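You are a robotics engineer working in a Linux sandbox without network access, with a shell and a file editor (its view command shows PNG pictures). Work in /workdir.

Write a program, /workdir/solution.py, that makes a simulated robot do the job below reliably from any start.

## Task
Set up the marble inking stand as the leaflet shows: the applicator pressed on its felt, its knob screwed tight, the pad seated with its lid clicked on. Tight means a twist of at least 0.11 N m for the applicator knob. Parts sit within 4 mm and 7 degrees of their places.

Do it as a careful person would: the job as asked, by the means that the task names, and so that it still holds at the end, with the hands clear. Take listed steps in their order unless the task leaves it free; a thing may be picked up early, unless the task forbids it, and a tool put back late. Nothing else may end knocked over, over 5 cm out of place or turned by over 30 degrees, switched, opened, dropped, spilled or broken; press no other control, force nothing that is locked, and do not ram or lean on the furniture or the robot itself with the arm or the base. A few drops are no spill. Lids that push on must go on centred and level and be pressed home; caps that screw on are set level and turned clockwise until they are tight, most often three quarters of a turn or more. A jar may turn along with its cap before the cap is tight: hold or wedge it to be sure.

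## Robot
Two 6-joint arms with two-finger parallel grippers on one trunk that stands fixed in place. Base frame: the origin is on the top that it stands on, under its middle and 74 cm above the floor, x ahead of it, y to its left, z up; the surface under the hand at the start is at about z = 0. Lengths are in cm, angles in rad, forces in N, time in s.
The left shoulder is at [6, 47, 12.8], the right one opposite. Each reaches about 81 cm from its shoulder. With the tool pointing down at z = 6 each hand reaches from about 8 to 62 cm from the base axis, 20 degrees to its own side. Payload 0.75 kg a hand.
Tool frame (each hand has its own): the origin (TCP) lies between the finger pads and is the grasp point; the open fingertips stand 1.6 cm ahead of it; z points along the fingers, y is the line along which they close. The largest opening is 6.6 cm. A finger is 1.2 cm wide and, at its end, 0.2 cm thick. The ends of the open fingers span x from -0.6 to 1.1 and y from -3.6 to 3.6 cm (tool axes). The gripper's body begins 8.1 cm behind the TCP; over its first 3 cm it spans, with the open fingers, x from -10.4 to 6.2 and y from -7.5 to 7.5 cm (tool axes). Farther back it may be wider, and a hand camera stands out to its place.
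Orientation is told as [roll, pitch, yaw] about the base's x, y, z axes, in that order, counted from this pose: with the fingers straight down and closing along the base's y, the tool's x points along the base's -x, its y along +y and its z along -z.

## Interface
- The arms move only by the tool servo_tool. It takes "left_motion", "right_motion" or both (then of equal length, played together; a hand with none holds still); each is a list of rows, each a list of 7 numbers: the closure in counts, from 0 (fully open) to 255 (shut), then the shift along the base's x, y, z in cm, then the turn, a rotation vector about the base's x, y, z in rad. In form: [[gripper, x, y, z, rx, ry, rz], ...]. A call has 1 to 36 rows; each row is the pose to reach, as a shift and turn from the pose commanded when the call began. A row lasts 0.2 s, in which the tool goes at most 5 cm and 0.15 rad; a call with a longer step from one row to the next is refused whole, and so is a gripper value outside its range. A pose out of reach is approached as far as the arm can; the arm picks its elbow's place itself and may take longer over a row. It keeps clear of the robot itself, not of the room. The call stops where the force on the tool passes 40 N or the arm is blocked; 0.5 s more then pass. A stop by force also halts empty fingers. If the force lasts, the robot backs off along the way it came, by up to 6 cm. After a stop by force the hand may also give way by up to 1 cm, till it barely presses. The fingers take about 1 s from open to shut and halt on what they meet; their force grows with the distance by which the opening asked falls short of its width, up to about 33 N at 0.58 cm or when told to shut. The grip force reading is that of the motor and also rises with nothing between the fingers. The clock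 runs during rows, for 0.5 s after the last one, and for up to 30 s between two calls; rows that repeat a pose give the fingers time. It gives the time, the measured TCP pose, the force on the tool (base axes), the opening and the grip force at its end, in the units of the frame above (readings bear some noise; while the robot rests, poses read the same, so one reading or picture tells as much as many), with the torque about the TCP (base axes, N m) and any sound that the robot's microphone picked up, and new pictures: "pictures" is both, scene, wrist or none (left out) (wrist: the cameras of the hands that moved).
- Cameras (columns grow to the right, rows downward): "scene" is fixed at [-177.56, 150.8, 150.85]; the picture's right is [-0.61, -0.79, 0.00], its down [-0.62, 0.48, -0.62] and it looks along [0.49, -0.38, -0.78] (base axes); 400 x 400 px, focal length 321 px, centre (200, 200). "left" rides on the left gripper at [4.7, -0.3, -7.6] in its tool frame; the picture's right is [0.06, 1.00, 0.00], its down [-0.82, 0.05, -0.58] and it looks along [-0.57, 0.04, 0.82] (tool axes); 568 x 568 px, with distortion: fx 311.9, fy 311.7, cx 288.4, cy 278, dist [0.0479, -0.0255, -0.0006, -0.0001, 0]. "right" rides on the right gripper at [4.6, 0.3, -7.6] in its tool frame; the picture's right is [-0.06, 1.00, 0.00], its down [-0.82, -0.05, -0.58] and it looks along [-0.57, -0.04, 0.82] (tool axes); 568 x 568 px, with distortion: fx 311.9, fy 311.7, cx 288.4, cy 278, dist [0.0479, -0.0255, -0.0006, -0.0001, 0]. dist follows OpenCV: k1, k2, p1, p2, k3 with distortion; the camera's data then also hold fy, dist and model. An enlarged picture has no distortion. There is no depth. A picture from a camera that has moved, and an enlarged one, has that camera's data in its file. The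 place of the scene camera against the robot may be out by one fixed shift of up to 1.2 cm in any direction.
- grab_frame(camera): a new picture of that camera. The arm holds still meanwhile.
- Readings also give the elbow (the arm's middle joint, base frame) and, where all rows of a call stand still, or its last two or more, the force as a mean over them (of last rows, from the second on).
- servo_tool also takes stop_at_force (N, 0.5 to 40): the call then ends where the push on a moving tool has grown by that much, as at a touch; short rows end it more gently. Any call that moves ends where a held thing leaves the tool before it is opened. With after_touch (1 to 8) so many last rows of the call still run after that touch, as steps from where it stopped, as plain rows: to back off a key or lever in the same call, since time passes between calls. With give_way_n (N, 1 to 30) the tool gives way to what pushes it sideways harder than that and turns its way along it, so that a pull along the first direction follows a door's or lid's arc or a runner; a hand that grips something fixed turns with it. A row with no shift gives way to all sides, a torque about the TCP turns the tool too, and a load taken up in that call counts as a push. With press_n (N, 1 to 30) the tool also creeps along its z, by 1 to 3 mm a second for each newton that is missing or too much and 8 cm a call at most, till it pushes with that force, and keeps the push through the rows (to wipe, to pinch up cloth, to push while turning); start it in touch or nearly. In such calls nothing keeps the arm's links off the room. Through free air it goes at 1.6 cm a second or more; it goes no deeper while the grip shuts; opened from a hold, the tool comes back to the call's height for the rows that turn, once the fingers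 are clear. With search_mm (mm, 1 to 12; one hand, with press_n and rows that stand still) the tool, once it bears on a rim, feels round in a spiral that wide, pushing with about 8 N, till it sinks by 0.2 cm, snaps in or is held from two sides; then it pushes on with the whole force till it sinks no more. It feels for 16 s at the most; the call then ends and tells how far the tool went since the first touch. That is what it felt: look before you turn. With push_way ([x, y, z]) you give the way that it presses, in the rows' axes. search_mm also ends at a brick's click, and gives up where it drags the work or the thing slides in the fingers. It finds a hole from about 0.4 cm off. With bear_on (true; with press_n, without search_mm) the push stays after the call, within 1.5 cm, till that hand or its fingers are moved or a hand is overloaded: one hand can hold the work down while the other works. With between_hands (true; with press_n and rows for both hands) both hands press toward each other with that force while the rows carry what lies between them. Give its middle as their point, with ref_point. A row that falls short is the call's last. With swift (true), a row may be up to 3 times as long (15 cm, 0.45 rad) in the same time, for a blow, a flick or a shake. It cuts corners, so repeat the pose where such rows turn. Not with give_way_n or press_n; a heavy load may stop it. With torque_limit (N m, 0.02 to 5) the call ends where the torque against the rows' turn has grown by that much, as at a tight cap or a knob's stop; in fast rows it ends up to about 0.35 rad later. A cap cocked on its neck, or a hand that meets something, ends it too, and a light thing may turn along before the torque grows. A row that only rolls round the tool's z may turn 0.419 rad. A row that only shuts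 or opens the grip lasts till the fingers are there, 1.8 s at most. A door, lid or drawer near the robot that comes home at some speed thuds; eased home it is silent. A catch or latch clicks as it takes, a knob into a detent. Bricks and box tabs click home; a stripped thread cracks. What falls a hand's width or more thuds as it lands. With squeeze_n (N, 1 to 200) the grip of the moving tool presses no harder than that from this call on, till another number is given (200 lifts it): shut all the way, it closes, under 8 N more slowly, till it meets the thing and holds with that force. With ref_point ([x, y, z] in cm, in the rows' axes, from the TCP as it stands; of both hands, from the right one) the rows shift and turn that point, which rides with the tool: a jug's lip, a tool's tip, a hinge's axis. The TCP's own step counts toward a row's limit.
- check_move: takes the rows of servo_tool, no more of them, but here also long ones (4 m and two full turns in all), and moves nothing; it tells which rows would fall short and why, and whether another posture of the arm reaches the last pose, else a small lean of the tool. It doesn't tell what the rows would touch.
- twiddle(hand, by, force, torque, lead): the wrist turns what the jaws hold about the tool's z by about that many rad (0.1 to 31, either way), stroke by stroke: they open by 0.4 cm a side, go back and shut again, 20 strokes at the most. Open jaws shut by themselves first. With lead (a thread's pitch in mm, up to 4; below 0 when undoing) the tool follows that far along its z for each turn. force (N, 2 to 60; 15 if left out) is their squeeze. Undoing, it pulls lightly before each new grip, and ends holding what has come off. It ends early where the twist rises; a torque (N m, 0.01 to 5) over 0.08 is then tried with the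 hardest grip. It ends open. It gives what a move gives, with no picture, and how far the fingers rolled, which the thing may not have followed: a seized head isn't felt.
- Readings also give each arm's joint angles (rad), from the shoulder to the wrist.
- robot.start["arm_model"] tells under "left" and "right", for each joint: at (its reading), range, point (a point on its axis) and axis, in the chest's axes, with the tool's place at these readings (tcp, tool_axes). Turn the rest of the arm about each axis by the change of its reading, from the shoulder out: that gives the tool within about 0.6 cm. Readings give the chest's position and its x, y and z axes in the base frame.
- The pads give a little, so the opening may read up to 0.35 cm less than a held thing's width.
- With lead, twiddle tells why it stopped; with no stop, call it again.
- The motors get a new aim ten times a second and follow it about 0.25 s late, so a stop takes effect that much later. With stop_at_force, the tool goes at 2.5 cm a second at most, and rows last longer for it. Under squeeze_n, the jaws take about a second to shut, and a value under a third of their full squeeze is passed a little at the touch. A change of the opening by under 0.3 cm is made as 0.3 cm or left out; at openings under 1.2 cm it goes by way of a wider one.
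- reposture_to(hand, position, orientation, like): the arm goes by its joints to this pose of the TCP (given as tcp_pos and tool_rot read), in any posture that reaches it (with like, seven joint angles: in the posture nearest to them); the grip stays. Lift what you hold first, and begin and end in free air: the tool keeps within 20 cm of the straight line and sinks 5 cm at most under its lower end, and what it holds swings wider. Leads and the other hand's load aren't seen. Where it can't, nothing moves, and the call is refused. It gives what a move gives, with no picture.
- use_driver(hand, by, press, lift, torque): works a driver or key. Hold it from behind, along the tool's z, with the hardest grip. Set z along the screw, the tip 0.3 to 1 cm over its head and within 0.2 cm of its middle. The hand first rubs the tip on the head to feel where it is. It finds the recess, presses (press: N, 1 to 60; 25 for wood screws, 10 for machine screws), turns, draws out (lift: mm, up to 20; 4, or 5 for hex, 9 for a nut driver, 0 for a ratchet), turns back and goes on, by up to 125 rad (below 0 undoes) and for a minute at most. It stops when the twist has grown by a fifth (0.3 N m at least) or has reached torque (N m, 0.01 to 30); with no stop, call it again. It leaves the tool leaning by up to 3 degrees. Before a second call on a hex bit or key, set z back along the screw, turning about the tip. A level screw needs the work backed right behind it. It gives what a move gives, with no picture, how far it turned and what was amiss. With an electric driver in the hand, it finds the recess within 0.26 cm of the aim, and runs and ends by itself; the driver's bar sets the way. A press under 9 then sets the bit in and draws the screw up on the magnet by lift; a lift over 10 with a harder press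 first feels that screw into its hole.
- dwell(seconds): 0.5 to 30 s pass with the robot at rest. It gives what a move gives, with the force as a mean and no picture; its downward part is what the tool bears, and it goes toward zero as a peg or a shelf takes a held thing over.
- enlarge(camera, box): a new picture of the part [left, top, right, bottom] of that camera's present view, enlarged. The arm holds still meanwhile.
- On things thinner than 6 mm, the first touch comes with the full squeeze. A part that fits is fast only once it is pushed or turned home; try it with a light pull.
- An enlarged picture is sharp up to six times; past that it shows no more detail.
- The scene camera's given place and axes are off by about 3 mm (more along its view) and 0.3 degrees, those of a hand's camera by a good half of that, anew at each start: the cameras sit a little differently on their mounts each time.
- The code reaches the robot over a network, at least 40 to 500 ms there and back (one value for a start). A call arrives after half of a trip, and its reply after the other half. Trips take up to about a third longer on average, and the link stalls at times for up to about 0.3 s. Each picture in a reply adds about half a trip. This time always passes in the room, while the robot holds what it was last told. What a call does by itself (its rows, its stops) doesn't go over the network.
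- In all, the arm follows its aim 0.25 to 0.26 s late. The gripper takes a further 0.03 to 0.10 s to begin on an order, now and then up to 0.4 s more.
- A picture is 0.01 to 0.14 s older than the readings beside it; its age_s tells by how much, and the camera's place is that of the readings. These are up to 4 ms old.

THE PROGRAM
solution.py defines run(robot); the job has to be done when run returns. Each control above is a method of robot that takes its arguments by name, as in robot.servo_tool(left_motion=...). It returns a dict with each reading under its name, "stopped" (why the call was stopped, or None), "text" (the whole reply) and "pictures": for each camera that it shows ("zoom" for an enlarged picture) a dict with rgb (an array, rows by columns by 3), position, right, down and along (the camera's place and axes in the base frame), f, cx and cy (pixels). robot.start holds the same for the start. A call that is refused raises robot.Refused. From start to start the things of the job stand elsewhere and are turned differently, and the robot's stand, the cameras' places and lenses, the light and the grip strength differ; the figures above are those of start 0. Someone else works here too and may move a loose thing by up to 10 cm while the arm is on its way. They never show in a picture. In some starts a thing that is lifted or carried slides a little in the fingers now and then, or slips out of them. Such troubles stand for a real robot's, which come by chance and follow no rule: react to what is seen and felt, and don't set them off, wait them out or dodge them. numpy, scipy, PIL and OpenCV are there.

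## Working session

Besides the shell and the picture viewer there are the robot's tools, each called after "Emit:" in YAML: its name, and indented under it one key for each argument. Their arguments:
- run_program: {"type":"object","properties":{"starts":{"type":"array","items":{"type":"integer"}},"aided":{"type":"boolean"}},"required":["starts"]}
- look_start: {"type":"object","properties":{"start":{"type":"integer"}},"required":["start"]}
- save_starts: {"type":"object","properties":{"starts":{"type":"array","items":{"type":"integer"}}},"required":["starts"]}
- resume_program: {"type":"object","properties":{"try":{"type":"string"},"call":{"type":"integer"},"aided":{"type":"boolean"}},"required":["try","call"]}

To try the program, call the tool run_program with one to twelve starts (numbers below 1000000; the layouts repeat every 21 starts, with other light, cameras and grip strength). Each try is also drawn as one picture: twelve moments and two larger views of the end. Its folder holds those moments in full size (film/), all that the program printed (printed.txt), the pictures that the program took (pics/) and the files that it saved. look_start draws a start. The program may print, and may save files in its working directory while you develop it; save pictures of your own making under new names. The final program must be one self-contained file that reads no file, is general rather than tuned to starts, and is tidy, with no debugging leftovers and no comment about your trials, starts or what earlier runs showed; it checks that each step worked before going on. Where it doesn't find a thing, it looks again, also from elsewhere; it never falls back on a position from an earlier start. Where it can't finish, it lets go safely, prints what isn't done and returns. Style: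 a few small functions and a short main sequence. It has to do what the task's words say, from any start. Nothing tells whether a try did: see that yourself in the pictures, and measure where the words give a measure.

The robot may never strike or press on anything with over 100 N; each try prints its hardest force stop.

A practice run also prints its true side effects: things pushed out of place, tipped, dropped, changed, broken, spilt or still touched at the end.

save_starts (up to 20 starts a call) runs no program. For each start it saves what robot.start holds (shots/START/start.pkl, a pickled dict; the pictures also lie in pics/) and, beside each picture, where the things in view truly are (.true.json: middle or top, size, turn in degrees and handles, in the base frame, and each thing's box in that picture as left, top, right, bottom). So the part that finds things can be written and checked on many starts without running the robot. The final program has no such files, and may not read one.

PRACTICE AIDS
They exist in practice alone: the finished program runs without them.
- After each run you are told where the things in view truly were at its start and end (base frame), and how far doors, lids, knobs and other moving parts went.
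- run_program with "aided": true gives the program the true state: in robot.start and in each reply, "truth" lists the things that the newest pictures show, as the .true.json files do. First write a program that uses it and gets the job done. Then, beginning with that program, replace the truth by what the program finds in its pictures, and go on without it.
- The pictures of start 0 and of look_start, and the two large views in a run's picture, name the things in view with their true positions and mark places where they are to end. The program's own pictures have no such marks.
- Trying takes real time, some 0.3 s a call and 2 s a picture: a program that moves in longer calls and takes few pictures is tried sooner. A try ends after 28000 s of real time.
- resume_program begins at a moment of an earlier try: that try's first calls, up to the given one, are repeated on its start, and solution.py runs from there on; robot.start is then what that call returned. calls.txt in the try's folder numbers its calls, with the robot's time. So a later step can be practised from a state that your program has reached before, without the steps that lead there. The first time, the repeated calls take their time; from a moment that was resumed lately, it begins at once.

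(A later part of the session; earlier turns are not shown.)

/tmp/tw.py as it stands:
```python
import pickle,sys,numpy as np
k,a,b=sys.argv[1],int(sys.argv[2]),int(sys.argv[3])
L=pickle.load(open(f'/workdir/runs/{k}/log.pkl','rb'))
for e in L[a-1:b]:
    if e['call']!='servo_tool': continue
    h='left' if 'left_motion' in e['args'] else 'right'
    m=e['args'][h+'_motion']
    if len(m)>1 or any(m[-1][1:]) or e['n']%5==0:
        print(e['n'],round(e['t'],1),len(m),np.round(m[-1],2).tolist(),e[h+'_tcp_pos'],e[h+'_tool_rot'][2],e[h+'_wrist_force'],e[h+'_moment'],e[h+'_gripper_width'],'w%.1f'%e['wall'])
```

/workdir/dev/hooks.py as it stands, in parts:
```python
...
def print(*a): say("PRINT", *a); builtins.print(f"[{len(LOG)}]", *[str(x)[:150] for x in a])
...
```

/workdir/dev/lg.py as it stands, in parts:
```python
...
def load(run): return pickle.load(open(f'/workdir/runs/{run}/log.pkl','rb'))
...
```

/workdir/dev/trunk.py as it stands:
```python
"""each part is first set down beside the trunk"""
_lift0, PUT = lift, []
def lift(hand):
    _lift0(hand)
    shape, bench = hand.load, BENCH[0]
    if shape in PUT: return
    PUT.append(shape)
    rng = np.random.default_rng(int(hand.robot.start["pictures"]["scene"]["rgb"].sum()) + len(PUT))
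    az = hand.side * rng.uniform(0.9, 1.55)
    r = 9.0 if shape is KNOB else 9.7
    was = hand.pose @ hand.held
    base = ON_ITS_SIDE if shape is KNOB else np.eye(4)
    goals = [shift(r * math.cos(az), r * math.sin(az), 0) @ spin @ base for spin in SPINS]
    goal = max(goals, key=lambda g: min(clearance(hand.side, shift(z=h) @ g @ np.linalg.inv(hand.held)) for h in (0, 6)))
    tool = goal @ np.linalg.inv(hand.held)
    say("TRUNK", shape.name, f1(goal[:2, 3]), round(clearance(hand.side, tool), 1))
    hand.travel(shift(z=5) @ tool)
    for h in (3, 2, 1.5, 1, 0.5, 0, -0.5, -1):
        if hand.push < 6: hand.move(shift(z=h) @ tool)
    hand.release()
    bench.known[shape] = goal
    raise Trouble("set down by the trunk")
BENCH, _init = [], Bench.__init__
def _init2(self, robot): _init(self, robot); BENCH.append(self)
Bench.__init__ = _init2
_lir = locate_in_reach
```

Emit:
run_program:
  starts: [519,513,518,521,522,523]
  aided: true

```text
start 519: the program ran to its end; ended at 1478 s after 585 calls; force stops 0; side effects: none; picture: runs/085_start519/film.png
truly, at the start (base frame, cm): marble inking stand middle [23.7, 0.4, 1.1], turned 84.0 degrees; applicator block middle [2.3, 22.2, 1.9], turned -17.0 degrees; craft foil roll middle [68.0, -53.0, 7.5], turned 90.0 degrees; applicator parts board middle [15.1, 24.2, 0.8], turned -111.0 degrees; inking leaflet middle [46.2, 7.5, 13.3], turned -87.0 degrees; solvent pad board middle [14.3, -24.7, 0.4], turned -112.0 degrees
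truly, at the end (base frame, cm): marble inking stand middle [23.7, 0.4, 1.1], turned 84.0 degrees; applicator block middle [23.2, -4.2, 3.2], turned 82.0 degrees; applicator knob middle [23.2, -4.2, 5.7], turned -106.0 degrees; solvent pad lid middle [24.1, 4.1, 3.5], turned 84.0 degrees; applicator parts board middle [15.4, 24.7, 0.8], turned -112.0 degrees; solvent pad board middle [14.2, -24.7, 0.4], turned -112.0 degrees
[41] felt: set down by the trunk
[127] knob: set down by the trunk
[216] block: set down by the trunk
[417] pad: the right arm fell short
[491] lid: set down by the trunk
[585] The inking stand is set up.

start 513: the program ran to its end; ended at 1323 s after 614 calls; force stops 0; side effects: none; picture: runs/085_start513/film.png
truly, at the start (base frame, cm): marble inking stand middle [16.7, 1.9, 1.1], turned -49.0 degrees; applicator block middle [24.2, -29.8, 2.3], turned 11.0 degrees; small solvent pad middle [26.8, 27.1, 2.0], turned 158.0 degrees; solvent pad lid middle [26.9, 16.0, 1.5], turned -1.0 degrees; applicator parts board middle [16.1, -24.1, 0.8], turned 83.0 degrees; solvent pad board middle [18.3, 23.3, 0.4], turned 90.0 degrees
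truly, at the end (base frame, cm): marble inking stand middle [16.8, 1.9, 1.1], turned -49.0 degrees; applicator block middle [13.7, 5.4, 3.2], turned 130.0 degrees; small solvent pad middle [19.1, -0.9, 2.6], turned -49.0 degrees; applicator knob middle [13.7, 5.4, 5.7], turned -133.0 degrees; solvent pad lid middle [19.1, -0.9, 3.5], turned 131.0 degrees; applicator parts board middle [17.1, -24.7, 0.8], turned 79.0 degrees; solvent pad board middle [18.3, 23.3, 0.4], turned 90.0 degrees; inking leaflet middle [-19.3, -1.4, 13.3], turned 86.0 degrees
[42] felt: set down by the trunk
[101] knob: the knob has moved
[112] knob: the knob is not to be found
[158] knob: set down by the trunk
[245] block: set down by the trunk
[463] pad: set down by the trunk
[552] lid: set down by the trunk
[614] The inking stand is set up.

start 518: the program ran to its end; ended at 1348 s after 594 calls; force stops 0; side effects: none; picture: runs/085_start518/film.png
truly, at the start (base frame, cm): marble inking stand middle [20.2, -1.1, 1.1], turned 3.0 degrees; applicator block middle [21.2, 17.3, 2.3], turned -122.0 degrees; small solvent pad middle [26.3, -35.9, 1.2], turned 78.0 degrees; solvent pad lid middle [2.1, -18.8, 1.1], turned 116.0 degrees; craft foil roll middle [68.0, -53.0, 7.5], turned 90.0 degrees; solvent pad board middle [13.6, -23.8, 0.4], turned -100.0 degrees; blank tag carton middle [67.0, 48.0, 3.0], turned -98.0 degrees; applicator parts board middle [14.8, 25.4, 0.8], turned -86.0 degrees
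truly, at the end (base frame, cm): marble inking stand middle [20.2, -1.1, 1.1], turned 3.0 degrees; white blending felt middle [15.6, -1.3, 1.6], turned 1.0 degrees; applicator block middle [15.6, -1.3, 3.2], turned 1.0 degrees; applicator knob middle [15.6, -1.3, 5.7], turned -69.0 degrees; solvent pad lid middle [23.9, -0.8, 3.5], turned -177.0 degrees; solvent pad board middle [13.7, -25.3, 0.4], turned -97.0 degrees; applicator parts board middle [15.9, 27.1, 0.8], turned -87.0 degrees
[33] felt: the left arm fell short
[109] knob: set down by the trunk
[202] block: the block has moved
[239] block: set down by the trunk
[457] pad: set down by the trunk
[533] lid: set down by the trunk
[594] The inking stand is set up.

start 521: the program ran to its end; ended at 1572 s after 700 calls; force stops 1, the hardest at 40 N; side effects: none; picture: runs/085_start521/film.png
truly, at the start (base frame, cm): marble inking stand middle [18.3, -0.7, 1.1], turned -120.0 degrees; applicator block middle [4.2, 13.2, 1.5], turned -72.0 degrees; small solvent pad middle [3.9, -19.1, 1.7], turned 17.0 degrees; inking leaflet middle [47.2, -2.7, 13.3], turned -76.0 degrees; applicator parts board middle [15.0, 26.5, 0.8], turned -90.0 degrees; solvent pad board middle [14.4, -23.6, 0.4], turned -97.0 degrees; blank tag carton middle [67.0, 48.0, 3.0], turned -98.0 degrees
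truly, at the end (base frame, cm): marble inking stand middle [18.3, -0.8, 1.1], turned -120.0 degrees; white blending felt middle [20.5, 3.2, 1.6], turned -122.0 degrees; applicator block middle [20.6, 3.3, 3.2], turned -122.0 degrees; small solvent pad middle [16.4, -3.9, 2.6], turned -120.0 degrees; applicator knob middle [20.6, 3.3, 5.7], turned 107.0 degrees; solvent pad lid middle [16.4, -3.9, 3.5], turned -120.0 degrees; solvent pad board middle [15.1, -25.1, 0.4], turned -93.0 degrees; applicator parts board middle [15.3, 26.7, 0.8], turned -90.0 degrees
[40] felt: set down by the trunk
[60] felt: the left arm was stopped: stopped in row 4 (left hand): the force on the tool passed its limit at 40 N (the readings are from after the stop); t
[79] felt: the felt has moved
[177] knob: set down by the trunk
[207] knob: the knob is not to be found
[247] knob: the knob is not to be found
[337] block: the left arm fell short
[527] pad: set down by the trunk
[614] lid: set down by the trunk
[676] lid: the stand is not where it was
[700] The inking stand is set up.

start 522: the program ran to its end; ended at 1268 s after 611 calls; force stops 0; side effects: none; picture: runs/085_start522/film.png
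truly, at the start (base frame, cm): marble inking stand middle [18.8, 0.1, 1.1], turned 41.0 degrees; applicator block middle [1.5, 26.0, 1.5], turned 71.0 degrees; small solvent pad middle [10.6, -19.6, 2.0], turned 18.0 degrees; solvent pad lid middle [28.1, -15.6, 0.7], turned 131.0 degrees; inking leaflet middle [47.2, 2.2, 13.3], turned -92.0 degrees; applicator parts board middle [18.7, 26.4, 0.8], turned -92.0 degrees; solvent pad board middle [17.8, -24.8, 0.4], turned -62.0 degrees; blank tag carton middle [67.0, 48.0, 3.0], turned -98.0 degrees
truly, at the end (base frame, cm): marble inking stand middle [18.8, 0.0, 1.1], turned 41.0 degrees; applicator block middle [15.3, -3.0, 3.2], turned 39.0 degrees; small solvent pad middle [21.5, 2.4, 2.6], turned 42.0 degrees; applicator knob middle [15.3, -3.0, 5.7], turned -45.0 degrees; solvent pad lid middle [21.5, 2.4, 3.5], turned 42.0 degrees; applicator parts board middle [18.7, 26.4, 0.8], turned -92.0 degrees; solvent pad board middle [17.8, -24.9, 0.4], turned -62.0 degrees
[41] felt: set down by the trunk
[129] knob: set down by the trunk
[247] block: set down by the trunk
[450] pad: set down by the trunk
[539] lid: set down by the trunk
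[611] The inking stand is set up.

start 523: the program ran to its end; ended at 1774 s after 654 calls; force stops 0; side effects: none; picture: runs/085_start523/film.png
truly, at the start (base frame, cm): marble inking stand middle [21.8, 2.6, 1.1], turned -115.0 degrees; white blending felt middle [9.5, 21.0, 1.8], turned -89.0 degrees; applicator block middle [4.1, 13.4, 1.9], turned -58.0 degrees; small solvent pad middle [27.2, -13.6, 1.2], turned -119.0 degrees; applicator knob middle [15.9, 29.1, 2.2], turned -155.0 degrees; solvent pad lid middle [16.9, -21.3, 1.5], turned 159.0 degrees; craft foil roll middle [68.0, -53.0, 7.5], turned 90.0 degrees; applicator parts board middle [13.5, 25.6, 0.8], turned -89.0 degrees; solvent pad board middle [15.2, -24.9, 0.4], turned -120.0 degrees; inking leaflet middle [47.0, 10.5, 13.3], turned -95.0 degrees
truly, at the end (base frame, cm): 
[38] felt: set down by the trunk
[132] knob: set down by the trunk
[155] knob: the knob is not to be found
[188] knob: the knob is not to be found
[316] block: set down by the trunk
[522] pad: set down by the trunk
[536] pad: the pad has moved
[550] pad: the right arm fell short
[574] pad: the pad has slipped in the fingers
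[601] pad: the pad has moved
[621] pad: the pad has moved
[637] pad: the pad has moved
[652] pad: the pad has moved
[654] Not done: the pad seated in the large pocket, the lid clicked on
```

```bash
cd /workdir; awk -F'[][]' '$2>=522 && $2<=622' runs/085_start523/out.txt | grep -v "line_up\|ROOM" | cut -c1-150; echo; awk -F'[][]' '$2>=132 && $2<=205' runs/085_start523/out.txt | grep -v "line_up\|ROOM" | cut -c1-150;
```

```text
[522] PRINT pad: set down by the trunk
[524] stand right [20.6  1.1  0.2 -0.1  0.1 -2. ] 0.84/0.93
[526]   locate pad 4 [  1.7 -13.    1.8] lean 5 su 0.60/0.86 [([2.8, -11.9, 1.2], 180)]
[526]   locate pad 13 [  1.2 -13.2   1.3] lean 11 su 0.62/0.85 [([2.8, -11.9, 1.2], 180)]
[526]   locate pad 13 [  1.2 -13.2   1.3] lean 11 su 0.62/0.85 [([2.8, -11.9, 1.2], 180)]
[528]   locate pad 4 [  2.2 -14.4   1.8] lean 29 su 0.69/1.00 [([2.8, -11.9, 1.2], 180)]
[528]   locate pad 13 [  2.2 -14.4   1.9] lean 29 su 0.69/1.00 [([2.8, -11.9, 1.2], 180)]
[528]   locate pad 13 [  2.2 -14.4   1.9] lean 29 su 0.69/1.00 [([2.8, -11.9, 1.2], 180)]
[528]   LOCATED pad (array([  2.2, -14.4,   1.8]), 29) ([2.8, -11.9, 1.2], 180)
[533]    take pad moved [ 5.6 -9.3 10.  -5.3 -2.5  1.1] su 0.50/1.00 at [ 8.4 11.2 79.5]
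[536]    take pad moved [-2.1 -2.   3.2 -1.   0.3 -0.3] su 0.40/1.00 at [-2.9  3.2 55.4]
[536]   seize pad right lean 28 w 6.58 Fz 0.3 None
[536] PRINT pad: the pad has moved
[538] stand right [20.5  0.9 -0.1 -0.1  0.  -2. ] 0.87/0.90
[541]   locate pad 4 [  2.3 -14.5   0.8] lean 9 su 0.64/1.00 [([2.8, -11.9, 1.2], 180)]
[541]   locate pad 13 [  2.3 -14.5   0.8] lean 9 su 0.64/1.00 [([2.8, -11.9, 1.2], 180)]
[541]   locate pad 13 [  2.3 -14.5   0.8] lean 9 su 0.64/1.00 [([2.8, -11.9, 1.2], 180)]
[541]   LOCATED pad (array([  2.3, -14.5,   0.8]), 9) ([2.8, -11.9, 1.2], 180)
[545]    take pad moved [ 4.3 -4.9 11.8 24.   2.  -0.6] su 0.62/1.00 at [ 3.4  4.3 88.5]
[548]    take pad moved [ 7.8 -1.5 -6.5 16.8  0.8 -1. ] su 0.50/1.00 at [ 8.7  0.7 65.4]
[548]   REACH w 5 (row 5: the arm would meet the robot's body; short by 0.4 cm and 0.035 rad)
[550]   seize pad right lean 44 w 6.58 Fz -1.3 None
[550] PRINT pad: the right arm fell short
[553] stand right [20.7  1.1  0.2 -0.1  0.1 -2. ] 0.86/0.91
[556]   locate pad 4 [  2.4 -14.5   0.8] lean 6 su 0.65/1.00 [([2.8, -11.9, 1.2], 180)]
[556]   locate pad 13 [  2.4 -14.5   0.8] lean 6 su 0.65/1.00 [([2.8, -11.9, 1.2], 180)]
[556]   locate pad 13 [  2.4 -14.5   0.8] lean 6 su 0.65/1.00 [([2.8, -11.9, 1.2], 180)]
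[556]   LOCATED pad (array([  2.4, -14.5,   0.8]), 6) ([2.8, -11.9, 1.2], 180)
[560]    take pad moved [-1.6  5.5  4.1  0.6  0.9 -0.2] su 0.53/1.00 at [-5.  -4.2 87.2]
[563]    take pad moved [-5.7  5.1 11.5  0.1 -1.4 -0.5] su 0.57/1.00 at [ 5.3  3.2 45.2]
[565]    take pad moved [-6.4  4.6  8.4 -0.2 -0.9 -0.4] su 0.59/0.97 at [ 7.1  3.8 22.6]
[567]    take pad moved [-7.2  1.7  7.8 -0.8  0.5 -0. ] su 0.57/1.00 at [ 6.8  1.7 22.6]
[569]   seize pad right lean 5 w 5.08 Fz 3.4 [-4.3  1.4  8.4]
[571]    hold pad [-6.6 -1.8  6.7  0.4  0.6 -0.2] su 0.51/0.87 w 5.08 tips [2.2 1.8 1.7]
[574]    hold pad [-2.   1.8  6.6  3.8  2.9  0.5] su 0.42/0.83 w 5.08 tips [2.2 1.8 1.7]
[574] PRINT pad: the pad has slipped in the fingers
[588] stand right [20.6  1.1  0.2 -0.1  0.1 -2. ] 0.86/0.90
[591]   locate pad 4 [  2.8 -14.    2. ] lean 28 su 0.65/1.00 []
[591]   locate pad 13 [  2.6 -14.4   2. ] lean 30 su 0.65/1.00 []
[591]   locate pad 13 [  2.6 -14.4   2. ] lean 30 su 0.65/1.00 []
[591]   LOCATED pad (array([  2.8, -14. ,   2. ]), 28) None
[596]    take pad moved [-7.6 14.3  7.4 28.9  0.8  0.1] su 0.65/1.00 at [ -6.5 -14.   90.7]
[599]    take pad moved [  8.  -10.   -1.   -0.5  -1.8   0.1] su 0.56/1.00 at [ 8.6  9.4 60. ]
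[601]    take pad moved [ 3.1 -2.5  2.7  0.6  3.6 -1.1] su 0.46/1.00 at [ 4.   2.8 29. ]
[601]   seize pad right lean 6 w 6.58 Fz 2.7 None
[601] PRINT pad: the pad has moved
[604] stand right [20.6  0.9 -0.  -0.1  0.1 -2. ] 0.88/0.91
[607]   locate pad 4 [  2.8 -13.9   2. ] lean 29 su 0.64/1.00 []
[607]   locate pad 13 [  2.8 -13.9   2.1] lean 29 su 0.63/1.00 []
[607]   locate pad 13 [  2.8 -13.9   2.1] lean 29 su 0.63/1.00 []
[607]   LOCATED pad (array([  2.8, -13.9,   2. ]), 29) None
[612]    take pad moved [-8.7 13.8  7.5 29.6  1.8  1. ] su 0.70/1.00 at [ -7.  -14.1  89.4]
[615]    take pad moved [ 8.9 -9.1 -0.6 -0.  -1.3 -0.1] su 0.57/1.00 at [10.3  9.6 58.4]
[617]    take pad moved [ 9.  -4.2  7.7  0.3  0.4 -0.5] su 0.55/0.97 at [ 8.5  4.6 23.3]
[619]    take pad moved [ 6.3  2.5  5.4 -0.6 -3.   0.7] su 0.54/1.00 at [ 7.6 -1.9 25.4]
[621]    take pad moved [ 1.   1.   1.3 -0.1 -0.3  0.2] su 0.55/1.00 at [ 3.4 -0.1 30.5]
[621]   seize pad right lean 7 w 6.58 Fz 2.6 None
[621] PRINT pad: the pad has moved

[132] PRINT knob: set down by the trunk
[134] stand left [22.1  2.7 -0.1  0.  -0.  -2. ] 0.99/0.89
[136]   locate knob 4 [2.4 8.6 1.2] lean 76 su 0.84/1.00 [([2.1, 8.7, 1.3], 77)]
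[136]   LOCATED knob (array([2.4, 8.6, 1.2]), 76) ([2.1, 8.7, 1.3], 77)
[140]    take knob moved [-1.3  1.  -1.4  0.5  4.1 -0. ] su 0.92/1.00 at [ 19.3  10.9 113. ]
[143]    take knob moved [ 0.1  1.2 -0.1 -0.2  1.1 -0. ] su 0.78/1.00 at [18.3  9.4 77.6]
[145]    take knob moved [ 1.   0.8  0.1 -0.5 -2.2 -0. ] su 0.82/1.00 at [16.3  8.4 51.3]
[153]   locate knob 4 [ 5.1 17.8  2.3] lean 176 su 0.42/1.00 [([1.2, 9.1, 1.3], 76)]
[153]   locate knob 13 [ 2.4 10.2  3.2] lean 176 su 0.48/1.00 [([1.2, 9.1, 1.3], 76)]
[153]   locate knob 13 [ 2.4 10.2  3.2] lean 176 su 0.48/1.00 [([1.2, 9.1, 1.3], 76)]
[155]   locate knob 4 [0.  0.  2.1] lean 0 su 0.00/0.00 []
[155]   locate knob 13 [0.  0.  2.1] lean 0 su 0.00/0.00 []
[155]   locate knob 13 [0.  0.  2.1] lean 0 su 0.00/0.00 []
[155]   LOCATED knob False None
[155] PRINT knob: the knob is not to be found
[165] survey {'stand': [23.2, 3.3], 'lid': [13.4, -22.9], 'pad': [22.1, -15.9], 'block': [7.1, 18.4], 'felt': [23.8, 6.8], 'knob': [2.5, 9.3]}
[167] stand left [22.1  2.7 -0.2  0.  -0.  -2. ] 1.00/0.90
[169]   locate knob 4 [1.5 9.2 1.1] lean 73 su 0.91/1.00 [([1.2, 9.1, 1.3], 76)]
[169]   LOCATED knob (array([1.5, 9.2, 1.1]), 73) ([1.2, 9.1, 1.3], 76)
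[173]    take knob moved [-0.5 -0.6 -3.2  0.2  5.5 -0. ] su 0.81/1.00 at [25.7  7.2 94.7]
[176]    take knob moved [-1.8  1.3  0.  -0.2  2.   0. ] su 0.81/1.00 at [20.5  7.5 70. ]
[178]    take knob moved [-0.6  0.9  0.2 -0.5 -0.8  0. ] su 0.75/1.00 at [18.8  6.9 47.3]
[186]   locate knob 4 [ 1.5 11.   3.4] lean 167 su 0.50/1.00 [([0.5, 9.4, 1.3], 78)]
[186]   locate knob 13 [ 1.4 10.   1.9] lean 164 su 0.79/1.00 [([0.5, 9.4, 1.3], 78)]
[186]   locate knob 13 [ 1.4 10.   1.9] lean 164 su 0.79/1.00 [([0.5, 9.4, 1.3], 78)]
[188]   locate knob 4 [0.  0.  2.1] lean 0 su 0.00/0.00 [([0.5, 9.4, 1.3], 78)]
[188]   locate knob 13 [0.  0.  2.1] lean 0 su 0.00/0.00 [([0.5, 9.4, 1.3], 78)]
[188]   locate knob 13 [0.  0.  2.1] lean 0 su 0.00/0.00 [([0.5, 9.4, 1.3], 78)]
[188]   LOCATED knob False ([0.5, 9.4, 1.3], 78)
[188] PRINT knob: the knob is not to be found
[198] survey {'stand': [23.2, 3.3], 'lid': [13.4, -23.3], 'pad': [22.1, -15.9], 'block': [7.4, 18.7], 'felt': [23.8, 6.8], 'knob': [2.2, 10.0]}
[201] stand left [22.1  2.4 -0.2  0.  -0.  -2. ] 0.99/0.86
[204]   locate knob 4 [1.  9.3 0.9] lean 87 su 0.91/1.00 [([0.5, 9.4, 1.3], 78)]
[204]   LOCATED knob (array([1. , 9.3, 0.9]), 87) ([0.5, 9.4, 1.3], 78)
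```

```bash
cd /workdir; awk -F'[][]' '$2>=40 && $2<=100' runs/085_start521/out.txt | grep -v "line_up\|ROOM" | cut -c1-150; python3 /tmp/tw.py 085_start521 54 62 | cut -c1-170;  awk -F'[][]' '$2>=177 && $2<=262' runs/085_start521/out.txt | grep  "LOCATED\|PRINT" | cut -c1-150;
```

```text
[40] PRINT felt: set down by the trunk
[43] stand left [18.  -1.6 -0.2 -0.  -0.  -2.1] 1.00/0.94
[46]   locate felt 4 [2.8 9.5 1. ] lean 47 su 1.00/1.00 [([3.0, 10.3, 1.4], 47)]
[46]   LOCATED felt (array([2.8, 9.5, 1. ]), 47) ([3.0, 10.3, 1.4], 47)
[50]    take felt moved [ 2.1  0.1  1.6  0.6  0.  -1.1] su 1.00/1.00 at [ 2.1  2.4 83.5]
[53]    take felt moved [ 0.8 -0.2 -0.8  0.  -0.4 -0.2] su 1.00/1.00 at [ 2.6 -0.5 48.5]
[55]    take felt moved [-1.4  0.9  1.3  1.1  4.3 -2.5] su 0.96/1.00 at [ 2.  -0.4 29.9]
[57]    take felt moved [-0.7  2.3  1.1  2.8  2.6 -2.9] su 0.99/1.00 at [ 0.5  1.2 31.2]
[59]    take felt moved [-1.   2.5  1.7  1.3  1.6 -1.5] su 0.95/1.00 at [-1.1  1.  33. ]
[60]   HEARD None STOP stopped in row 4 (left hand): the force on the tool passed its limit at 40 N (the readings are from after the stop); the comman
[60] PRINT felt: the left arm was stopped: stopped in row 4 (left hand): the force on the tool passed its limit at 40 N (the readings are from after t
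[66] stand left [18.  -1.6 -0.2 -0.  -0.  -2.1] 0.97/0.92
[69]   locate felt 4 [1.6 8.7 1. ] lean 41 su 1.00/1.00 [([2.3, 9.5, 1.2], 42)]
[69]   LOCATED felt (array([1.6, 8.7, 1. ]), 41) ([2.3, 9.5, 1.2], 42)
[74]    take felt moved [-0.6 -4.2 -1.8 -0.5 -0.2  0.5] su 1.00/1.00 at [ 2.5 -2.9 83.1]
[77]    take felt moved [ 0.7 -0.1 -0.6  0.1 -0.1 -0.1] su 1.00/1.00 at [ 4.9  2.1 49.8]
[79]    take felt moved [ 0.1  2.6  1.3 -0.1 -2.7  0.8] su 0.26/1.00 at [ 7.1  0.4 20.2]
[79] PRINT felt: the felt has moved
[83] stand left [18.  -1.6 -0.2 -0.  -0.  -2.1] 1.00/0.92
[86]   locate felt 4 [ 1.1  8.3 -0.3] lean 3 su 0.88/1.00 [([1.4, 9.3, 0.2], 0)]
[86]   LOCATED felt (array([ 1.1,  8.3, -0.3]), 3) ([1.4, 9.3, 0.2], 0)
[90]    take felt moved [ 1.4 -1.2  3.2  0.2 -0.8 -0.7] su 1.00/1.00 at [ 0.8  1.8 88.6]
[93]    take felt moved [ 0.6 -0.5 -0.4 -0.2 -0.4  0. ] su 1.00/1.00 at [ 1.3 -0.7 56.4]
[95]    take felt moved [ 0.4 -0.7 -0.4  1.4 -0.3  0.1] su 0.98/1.00 at [ 3.8 -1.4 27.1]
[97]    take felt moved [-0.2 -0.1 -0.4  0.3  0.1 -0. ] su 0.99/1.00 at [ 1.4 -0.6 28.4]
54 124.3 12 [75.0, -0.25, -0.36, -2.94, 0.01, 0.0, -0.0] [2.62, 10.27, 3.94] 2.058 [0.7, 13.6, 29.2] [0.67, -0.62, 0.14] 4.74 w1.2
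56 127.6 13 [75.0, 0.02, -0.16, 0.0, -0.03, 0.0, -0.08] [2.78, 10.1, 3.97] 1.981 [1.5, 11.5, 26.4] [0.56, -0.57, 0.13] 4.7 w1.4
58 131.0 13 [75.0, -0.05, -0.15, -0.11, -0.02, 0.04, -0.07] [2.76, 9.8, 4.06] 1.922 [2.2, 12.1, 28.6] [0.56, -0.62, 0.16] 4.67 w1.5
60 132.4 9 [75.0, -0.34, -0.44, -2.1, -0.0, 0.0, 0.0] [2.73, 9.37, 4.14] 1.927 [-0.4, -0.6, 1.7] [-0.15, -0.09, 0.03] 4.67 w0.8
61 133.8 3 [17.0, 0.0, 0.0, 0.0, 0.0, -0.0, -0.0] [2.35, 9.36, 4.37] 1.918 [-0.3, 0.1, 4.2] [0.01, -0.03, 0.0] 6.14 w0.7
62 136.0 8 [17.0, 1.11, 1.78, 6.68, -0.0, -0.0, -0.0] [3.63, 11.39, 10.18] 1.92 [-0.3, -1.0, -3.7] [-0.15, 0.01, 0.05] 6.18 w0.8
[177] PRINT knob: set down by the trunk
[182]   LOCATED knob (array([2.9, 7.8, 1. ]), 81) ([3.5, 8.7, 1.3], 77)
[207]   LOCATED knob False None
[207] PRINT knob: the knob is not to be found
[223]   LOCATED knob (array([2.1, 8.6, 1. ]), 77) ([2.4, 9.4, 1.3], 78)
[247]   LOCATED knob False None
[247] PRINT knob: the knob is not to be found
[262]   LOCATED knob (array([0.9, 8.8, 1.4]), 77) ([1.4, 9.5, 1.3], 77)
```

```bash
cd /workdir; cat > /tmp/a.py <<'E'
import pickle,glob,numpy as np,collections
hist=collections.Counter()
for d in sorted(glob.glob('runs/0[3-8]*_start*')):
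    if int(d[5:8]) not in (31,32,33,34,35,36,37,38,39,40,41,42,43,44,48,77,78,79,80,84,85): continue
    try: L=pickle.load(open(d+'/log.pkl','rb'))
    except Exception: continue
    for i,e in enumerate(L):
        if e.get('by') in('seize','close_in') or (e.get('fits') and e['fits'][0][6] in('seize','close_in')):
            p=L[i-1]; h=e['side']; f=p.get(h+'_wrist_force')
            if f is None: continue
            hist[int(f[2]//5*5)]+=1
            if f[2]>10: print(d[5:],i+1,e['fits'][0][0] if e['fits'] else '',f)
print(sorted(hist.items()))
E
python3 /tmp/a.py
```

```text
032_start16 53 felt [-4.6, -1.6, 10.3]
032_start18 252 knob [-1.3, 4.2, 11.3]
032_start18 254 knob [1.2, 4.4, 12.4]
040_start16 225 knob [0.5, 5.4, 10.9]
041_start16 292 block [-0.7, 3.4, 16.2]
041_start16 294 block [-4.1, -5.4, 34.7]
041_start16 296 block [-1.4, -2.9, 17.6]
041_start16 298 block [-2.7, -7.7, 28.3]
042_start105 82 knob [-1.9, -4.3, 14.4]
044_start211 76 felt [-1.9, 3.0, 11.5]
044_start211 78 felt [-2.8, 2.4, 13.0]
044_start211 153 felt [-2.4, 2.9, 17.9]
077_start449 53 knob [-0.7, -14.0, 33.1]
084_start513 77 felt [-0.3, -0.3, 13.0]
085_start521 55 felt [0.7, 13.6, 29.2]
085_start521 57 felt [1.5, 11.5, 26.4]
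085_start521 59 felt [2.2, 12.1, 28.6]
[(-5, 81), (0, 3436), (5, 7), (10, 8), (15, 3), (25, 4), (30, 2)]
```

```bash
cd /workdir; awk -F'[][]' '$2>=42 && $2<=62' runs/077_start449/out.txt | cut -c1-170; python3 /tmp/tw.py 077_start449 47 58 | cut -c1-190; echo; awk -F'[][]' '$2>=280 && $2<=330' runs/041_start16/out.txt | cut -c1-150 | head -20; awk -F'[][]' '$2>=72 && $2<=90' runs/042_start105/out.txt | cut -c1-150
```

```text
[42]   locate knob 4 [12.6 32.4  1.6] lean 88 su 0.91/1.00 [([12.9, 32.6, 2.2], 90)]
[42]   LOCATED knob (array([12.6, 32.4,  1.6]), 88) ([12.9, 32.6, 2.2], 90)
[46]    take knob moved [-3.   1.4 -1.9 -0.7 -2.3 -0. ] su 0.86/1.00 at [29.4  3.2 94.4]
[49]    take knob moved [ 0.2 -0.1 -0.5  0.7  1.9 -0. ] su 0.77/1.00 at [26.1  1.  59.9]
[51]    take knob moved [-1.7  0.1 -0.4 -0.9 -0.9 -0. ] su 0.69/1.00 at [27.9 -0.7 29.7]
[53]    take knob moved [ 1.7 28.1 -4.4 -0.9 -1.1 -0. ] su 0.71/0.90 at [35.  23.5 44.2]
[55]    take knob moved [ 2.9 -3.9 -7.5 -1.6 -1.3 -0. ] su 0.73/1.00 at [31.1 -3.2 37.3]
[59]   seize knob left lean 30 w 2.6 Fz 0.4 [ 5.9  3.7 26.9]
[61]    hold knob [ 0.1 -1.8 -0.5 -1.6 -2.3 -0. ] su 0.67/0.78 w 2.6 tips [ 6.9  1.  27. ]
47 111.4 3 [70.0, 0.0, -0.0, 0.0, -0.0, 0.0, -0.0] [12.07, 27.18, 8.21] -1.67 [0.5, -0.3, 1.6] [0.03, 0.04, 0.03] 4.8 w0.5
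48 114.5 11 [70.0, 0.47, 2.25, -2.62, -0.04, -0.0, 0.01] [12.44, 29.48, 5.67] -1.662 [-1.2, -0.8, 2.2] [0.17, 0.08, 0.05] 4.8 w1.1
50 118.4 12 [70.0, 0.14, 1.39, -2.66, 0.03, -0.01, -0.01] [12.69, 30.77, 3.02] -1.67 [-0.9, -0.7, 1.7] [0.18, 0.07, 0.05] 4.8 w1.0
52 123.2 14 [70.0, 0.01, 0.13, 0.19, -0.01, 0.0, 0.02] [12.9, 29.95, 3.85] -1.658 [-0.7, -14.0, 33.1] [0.51, -0.8, -0.26] 4.82 w1.5
54 127.9 14 [70.0, 2.91, 0.2, -0.11, -0.02, 0.0, 0.02] [15.5, 31.05, 3.11] -1.647 [-0.5, 0.0, 2.3] [0.15, 0.03, 0.08] 4.8 w1.4
56 131.0 6 [70.0, 0.06, 0.64, -1.13, 0.0, 0.0, 0.0] [15.59, 31.6, 2.23] -1.654 [-0.3, -2.6, 18.7] [0.25, 0.48, 0.15] 4.82 w0.8
57 132.3 2 [70.0, 0.0, -0.0, 0.25, 0.0, -0.0, -0.0] [15.59, 31.6, 2.24] -1.656 [-0.5, -4.2, 12.3] [-0.13, 0.37, 0.05] 4.82 w0.7
58 133.6 2 [70.0, 0.0, -0.0, 0.25, -0.0, -0.0, -0.0] [15.59, 31.62, 2.26] -1.654 [0.3, -4.8, 3.2] [-0.17, 0.2, 0.05] 4.82 w0.6

[280] stand right [21.8 -0.6  0.1  0.   0.   0.7] 0.93/0.92
[280] INSPECT block False [1.  1.1 4. ] tilt 0.3 su 0.64/0.62 true [81.4  5.3 -0.5 11.  13. ]
[280] INSPECT block False [1.  1.1 4. ] tilt 0.3 su 0.64/0.62 true [81.4  5.3 -0.5 11.  13. ]
[282]   locate block 4 [0. 0. 0.] lean 0 su 0.00/0.00 [([24.5, 1.7, 3.2], 13)]
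[282]   locate block 13 [27.7  3.9  1.6] lean 37 su 0.64/1.00 [([24.5, 1.7, 3.2], 13)]
[282]   locate block 13 [24.   1.9  2.1] lean 10 su 0.77/1.00 [([24.5, 1.7, 3.2], 13)]
[284]   locate block 4 [23.8  2.1  2.6] lean 24 su 0.73/1.00 [([24.5, 1.7, 3.2], 13)]
[284]   locate block 13 [26.7  4.1 -1.7] lean 22 su 0.40/1.00 [([24.5, 1.7, 3.2], 13)]
[284]   locate block 13 [25.   0.3 -1.1] lean 13 su 0.78/1.00 [([24.5, 1.7, 3.2], 13)]
[284]   LOCATED block (array([25. ,  0.3, -1.1]), 13) ([24.5, 1.7, 3.2], 13)
[289]    take block moved [13.  -4.  -9.7  2.1 -0.5  1.4] su 0.56/1.00 at [19.4  4.9 86.2]
[292]    take block moved [-2.3  3.3  0.   3.2 -2.5 -0.4] su 0.61/1.00 at [-3.3 -0.6 82.8]
[294]    take block moved [-8.7 20.7  7.6  2.3  0.2  3.8] su 0.68/1.00 at [-12.9 -12.5  67. ]
[296]    take block moved [ 13.3   4.1 -12.4  -0.    0.5  -5.2] su 0.57/1.00 at [14.  -3.1 66.5]
[298]    take block moved [-7.4  1.7  0.6  3.4  0.6 -0.6] su 0.62/1.00 at [-10.    0.7  66. ]
[299]   HEARD None STOP stopped in row 5 (right hand): the force on the tool passed its limit at 48 N (the readings are from after the stop); the comm
[299]   seize block right lean 3 w 5.59 Fz -1.1 None
[299] PRINT knob: the right arm was stopped: stopped in row 5 (right hand): the force on the tool passed its limit at 48 N (the readings are from afte
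[305] stand right [21.8 -0.5  0.1  0.   0.   0.7] 0.96/0.90
[305] INSPECT block False [0.6 0.6 2.1] tilt 1.0 su 0.64/0.63 true [80.7  4.6 -3.5  8.   0. ]
[73]   locate knob 4 [22.  25.4  2.1] lean 77 su 0.92/1.00 [([22.3, 24.9, 2.1], 77)]
[73]   LOCATED knob (array([22. , 25.4,  2.1]), 77) ([22.3, 24.9, 2.1], 77)
[77]    take knob moved [ 1.2  2.  -3.8 -1.6 -2.7  0. ] su 0.79/1.00 at [29.3  3.8 97.4]
[80]    take knob moved [-0.9  1.   1.3  1.1  2.5 -0. ] su 0.82/1.00 at [25.4  0.7 57.2]
[82]    take knob moved [ 0.7  1.5 -0.2 -0.5 -1.3 -0. ] su 0.75/1.00 at [29.   0.5 37.2]
[84]    take knob moved [-0.9 -0.3  0.8  0.2 -0.5  0. ] su 0.71/1.00 at [26.1  0.3 28.9]
[86]   seize knob left lean 20 w 2.64 Fz 1.8 [ 6.3  0.7 21.8]
[88]    hold knob [-1.5  0.1  0.3  0.   3.8  0. ] su 0.68/0.72 w 2.64 tips [ 6.3 -0.1 22. ]
```

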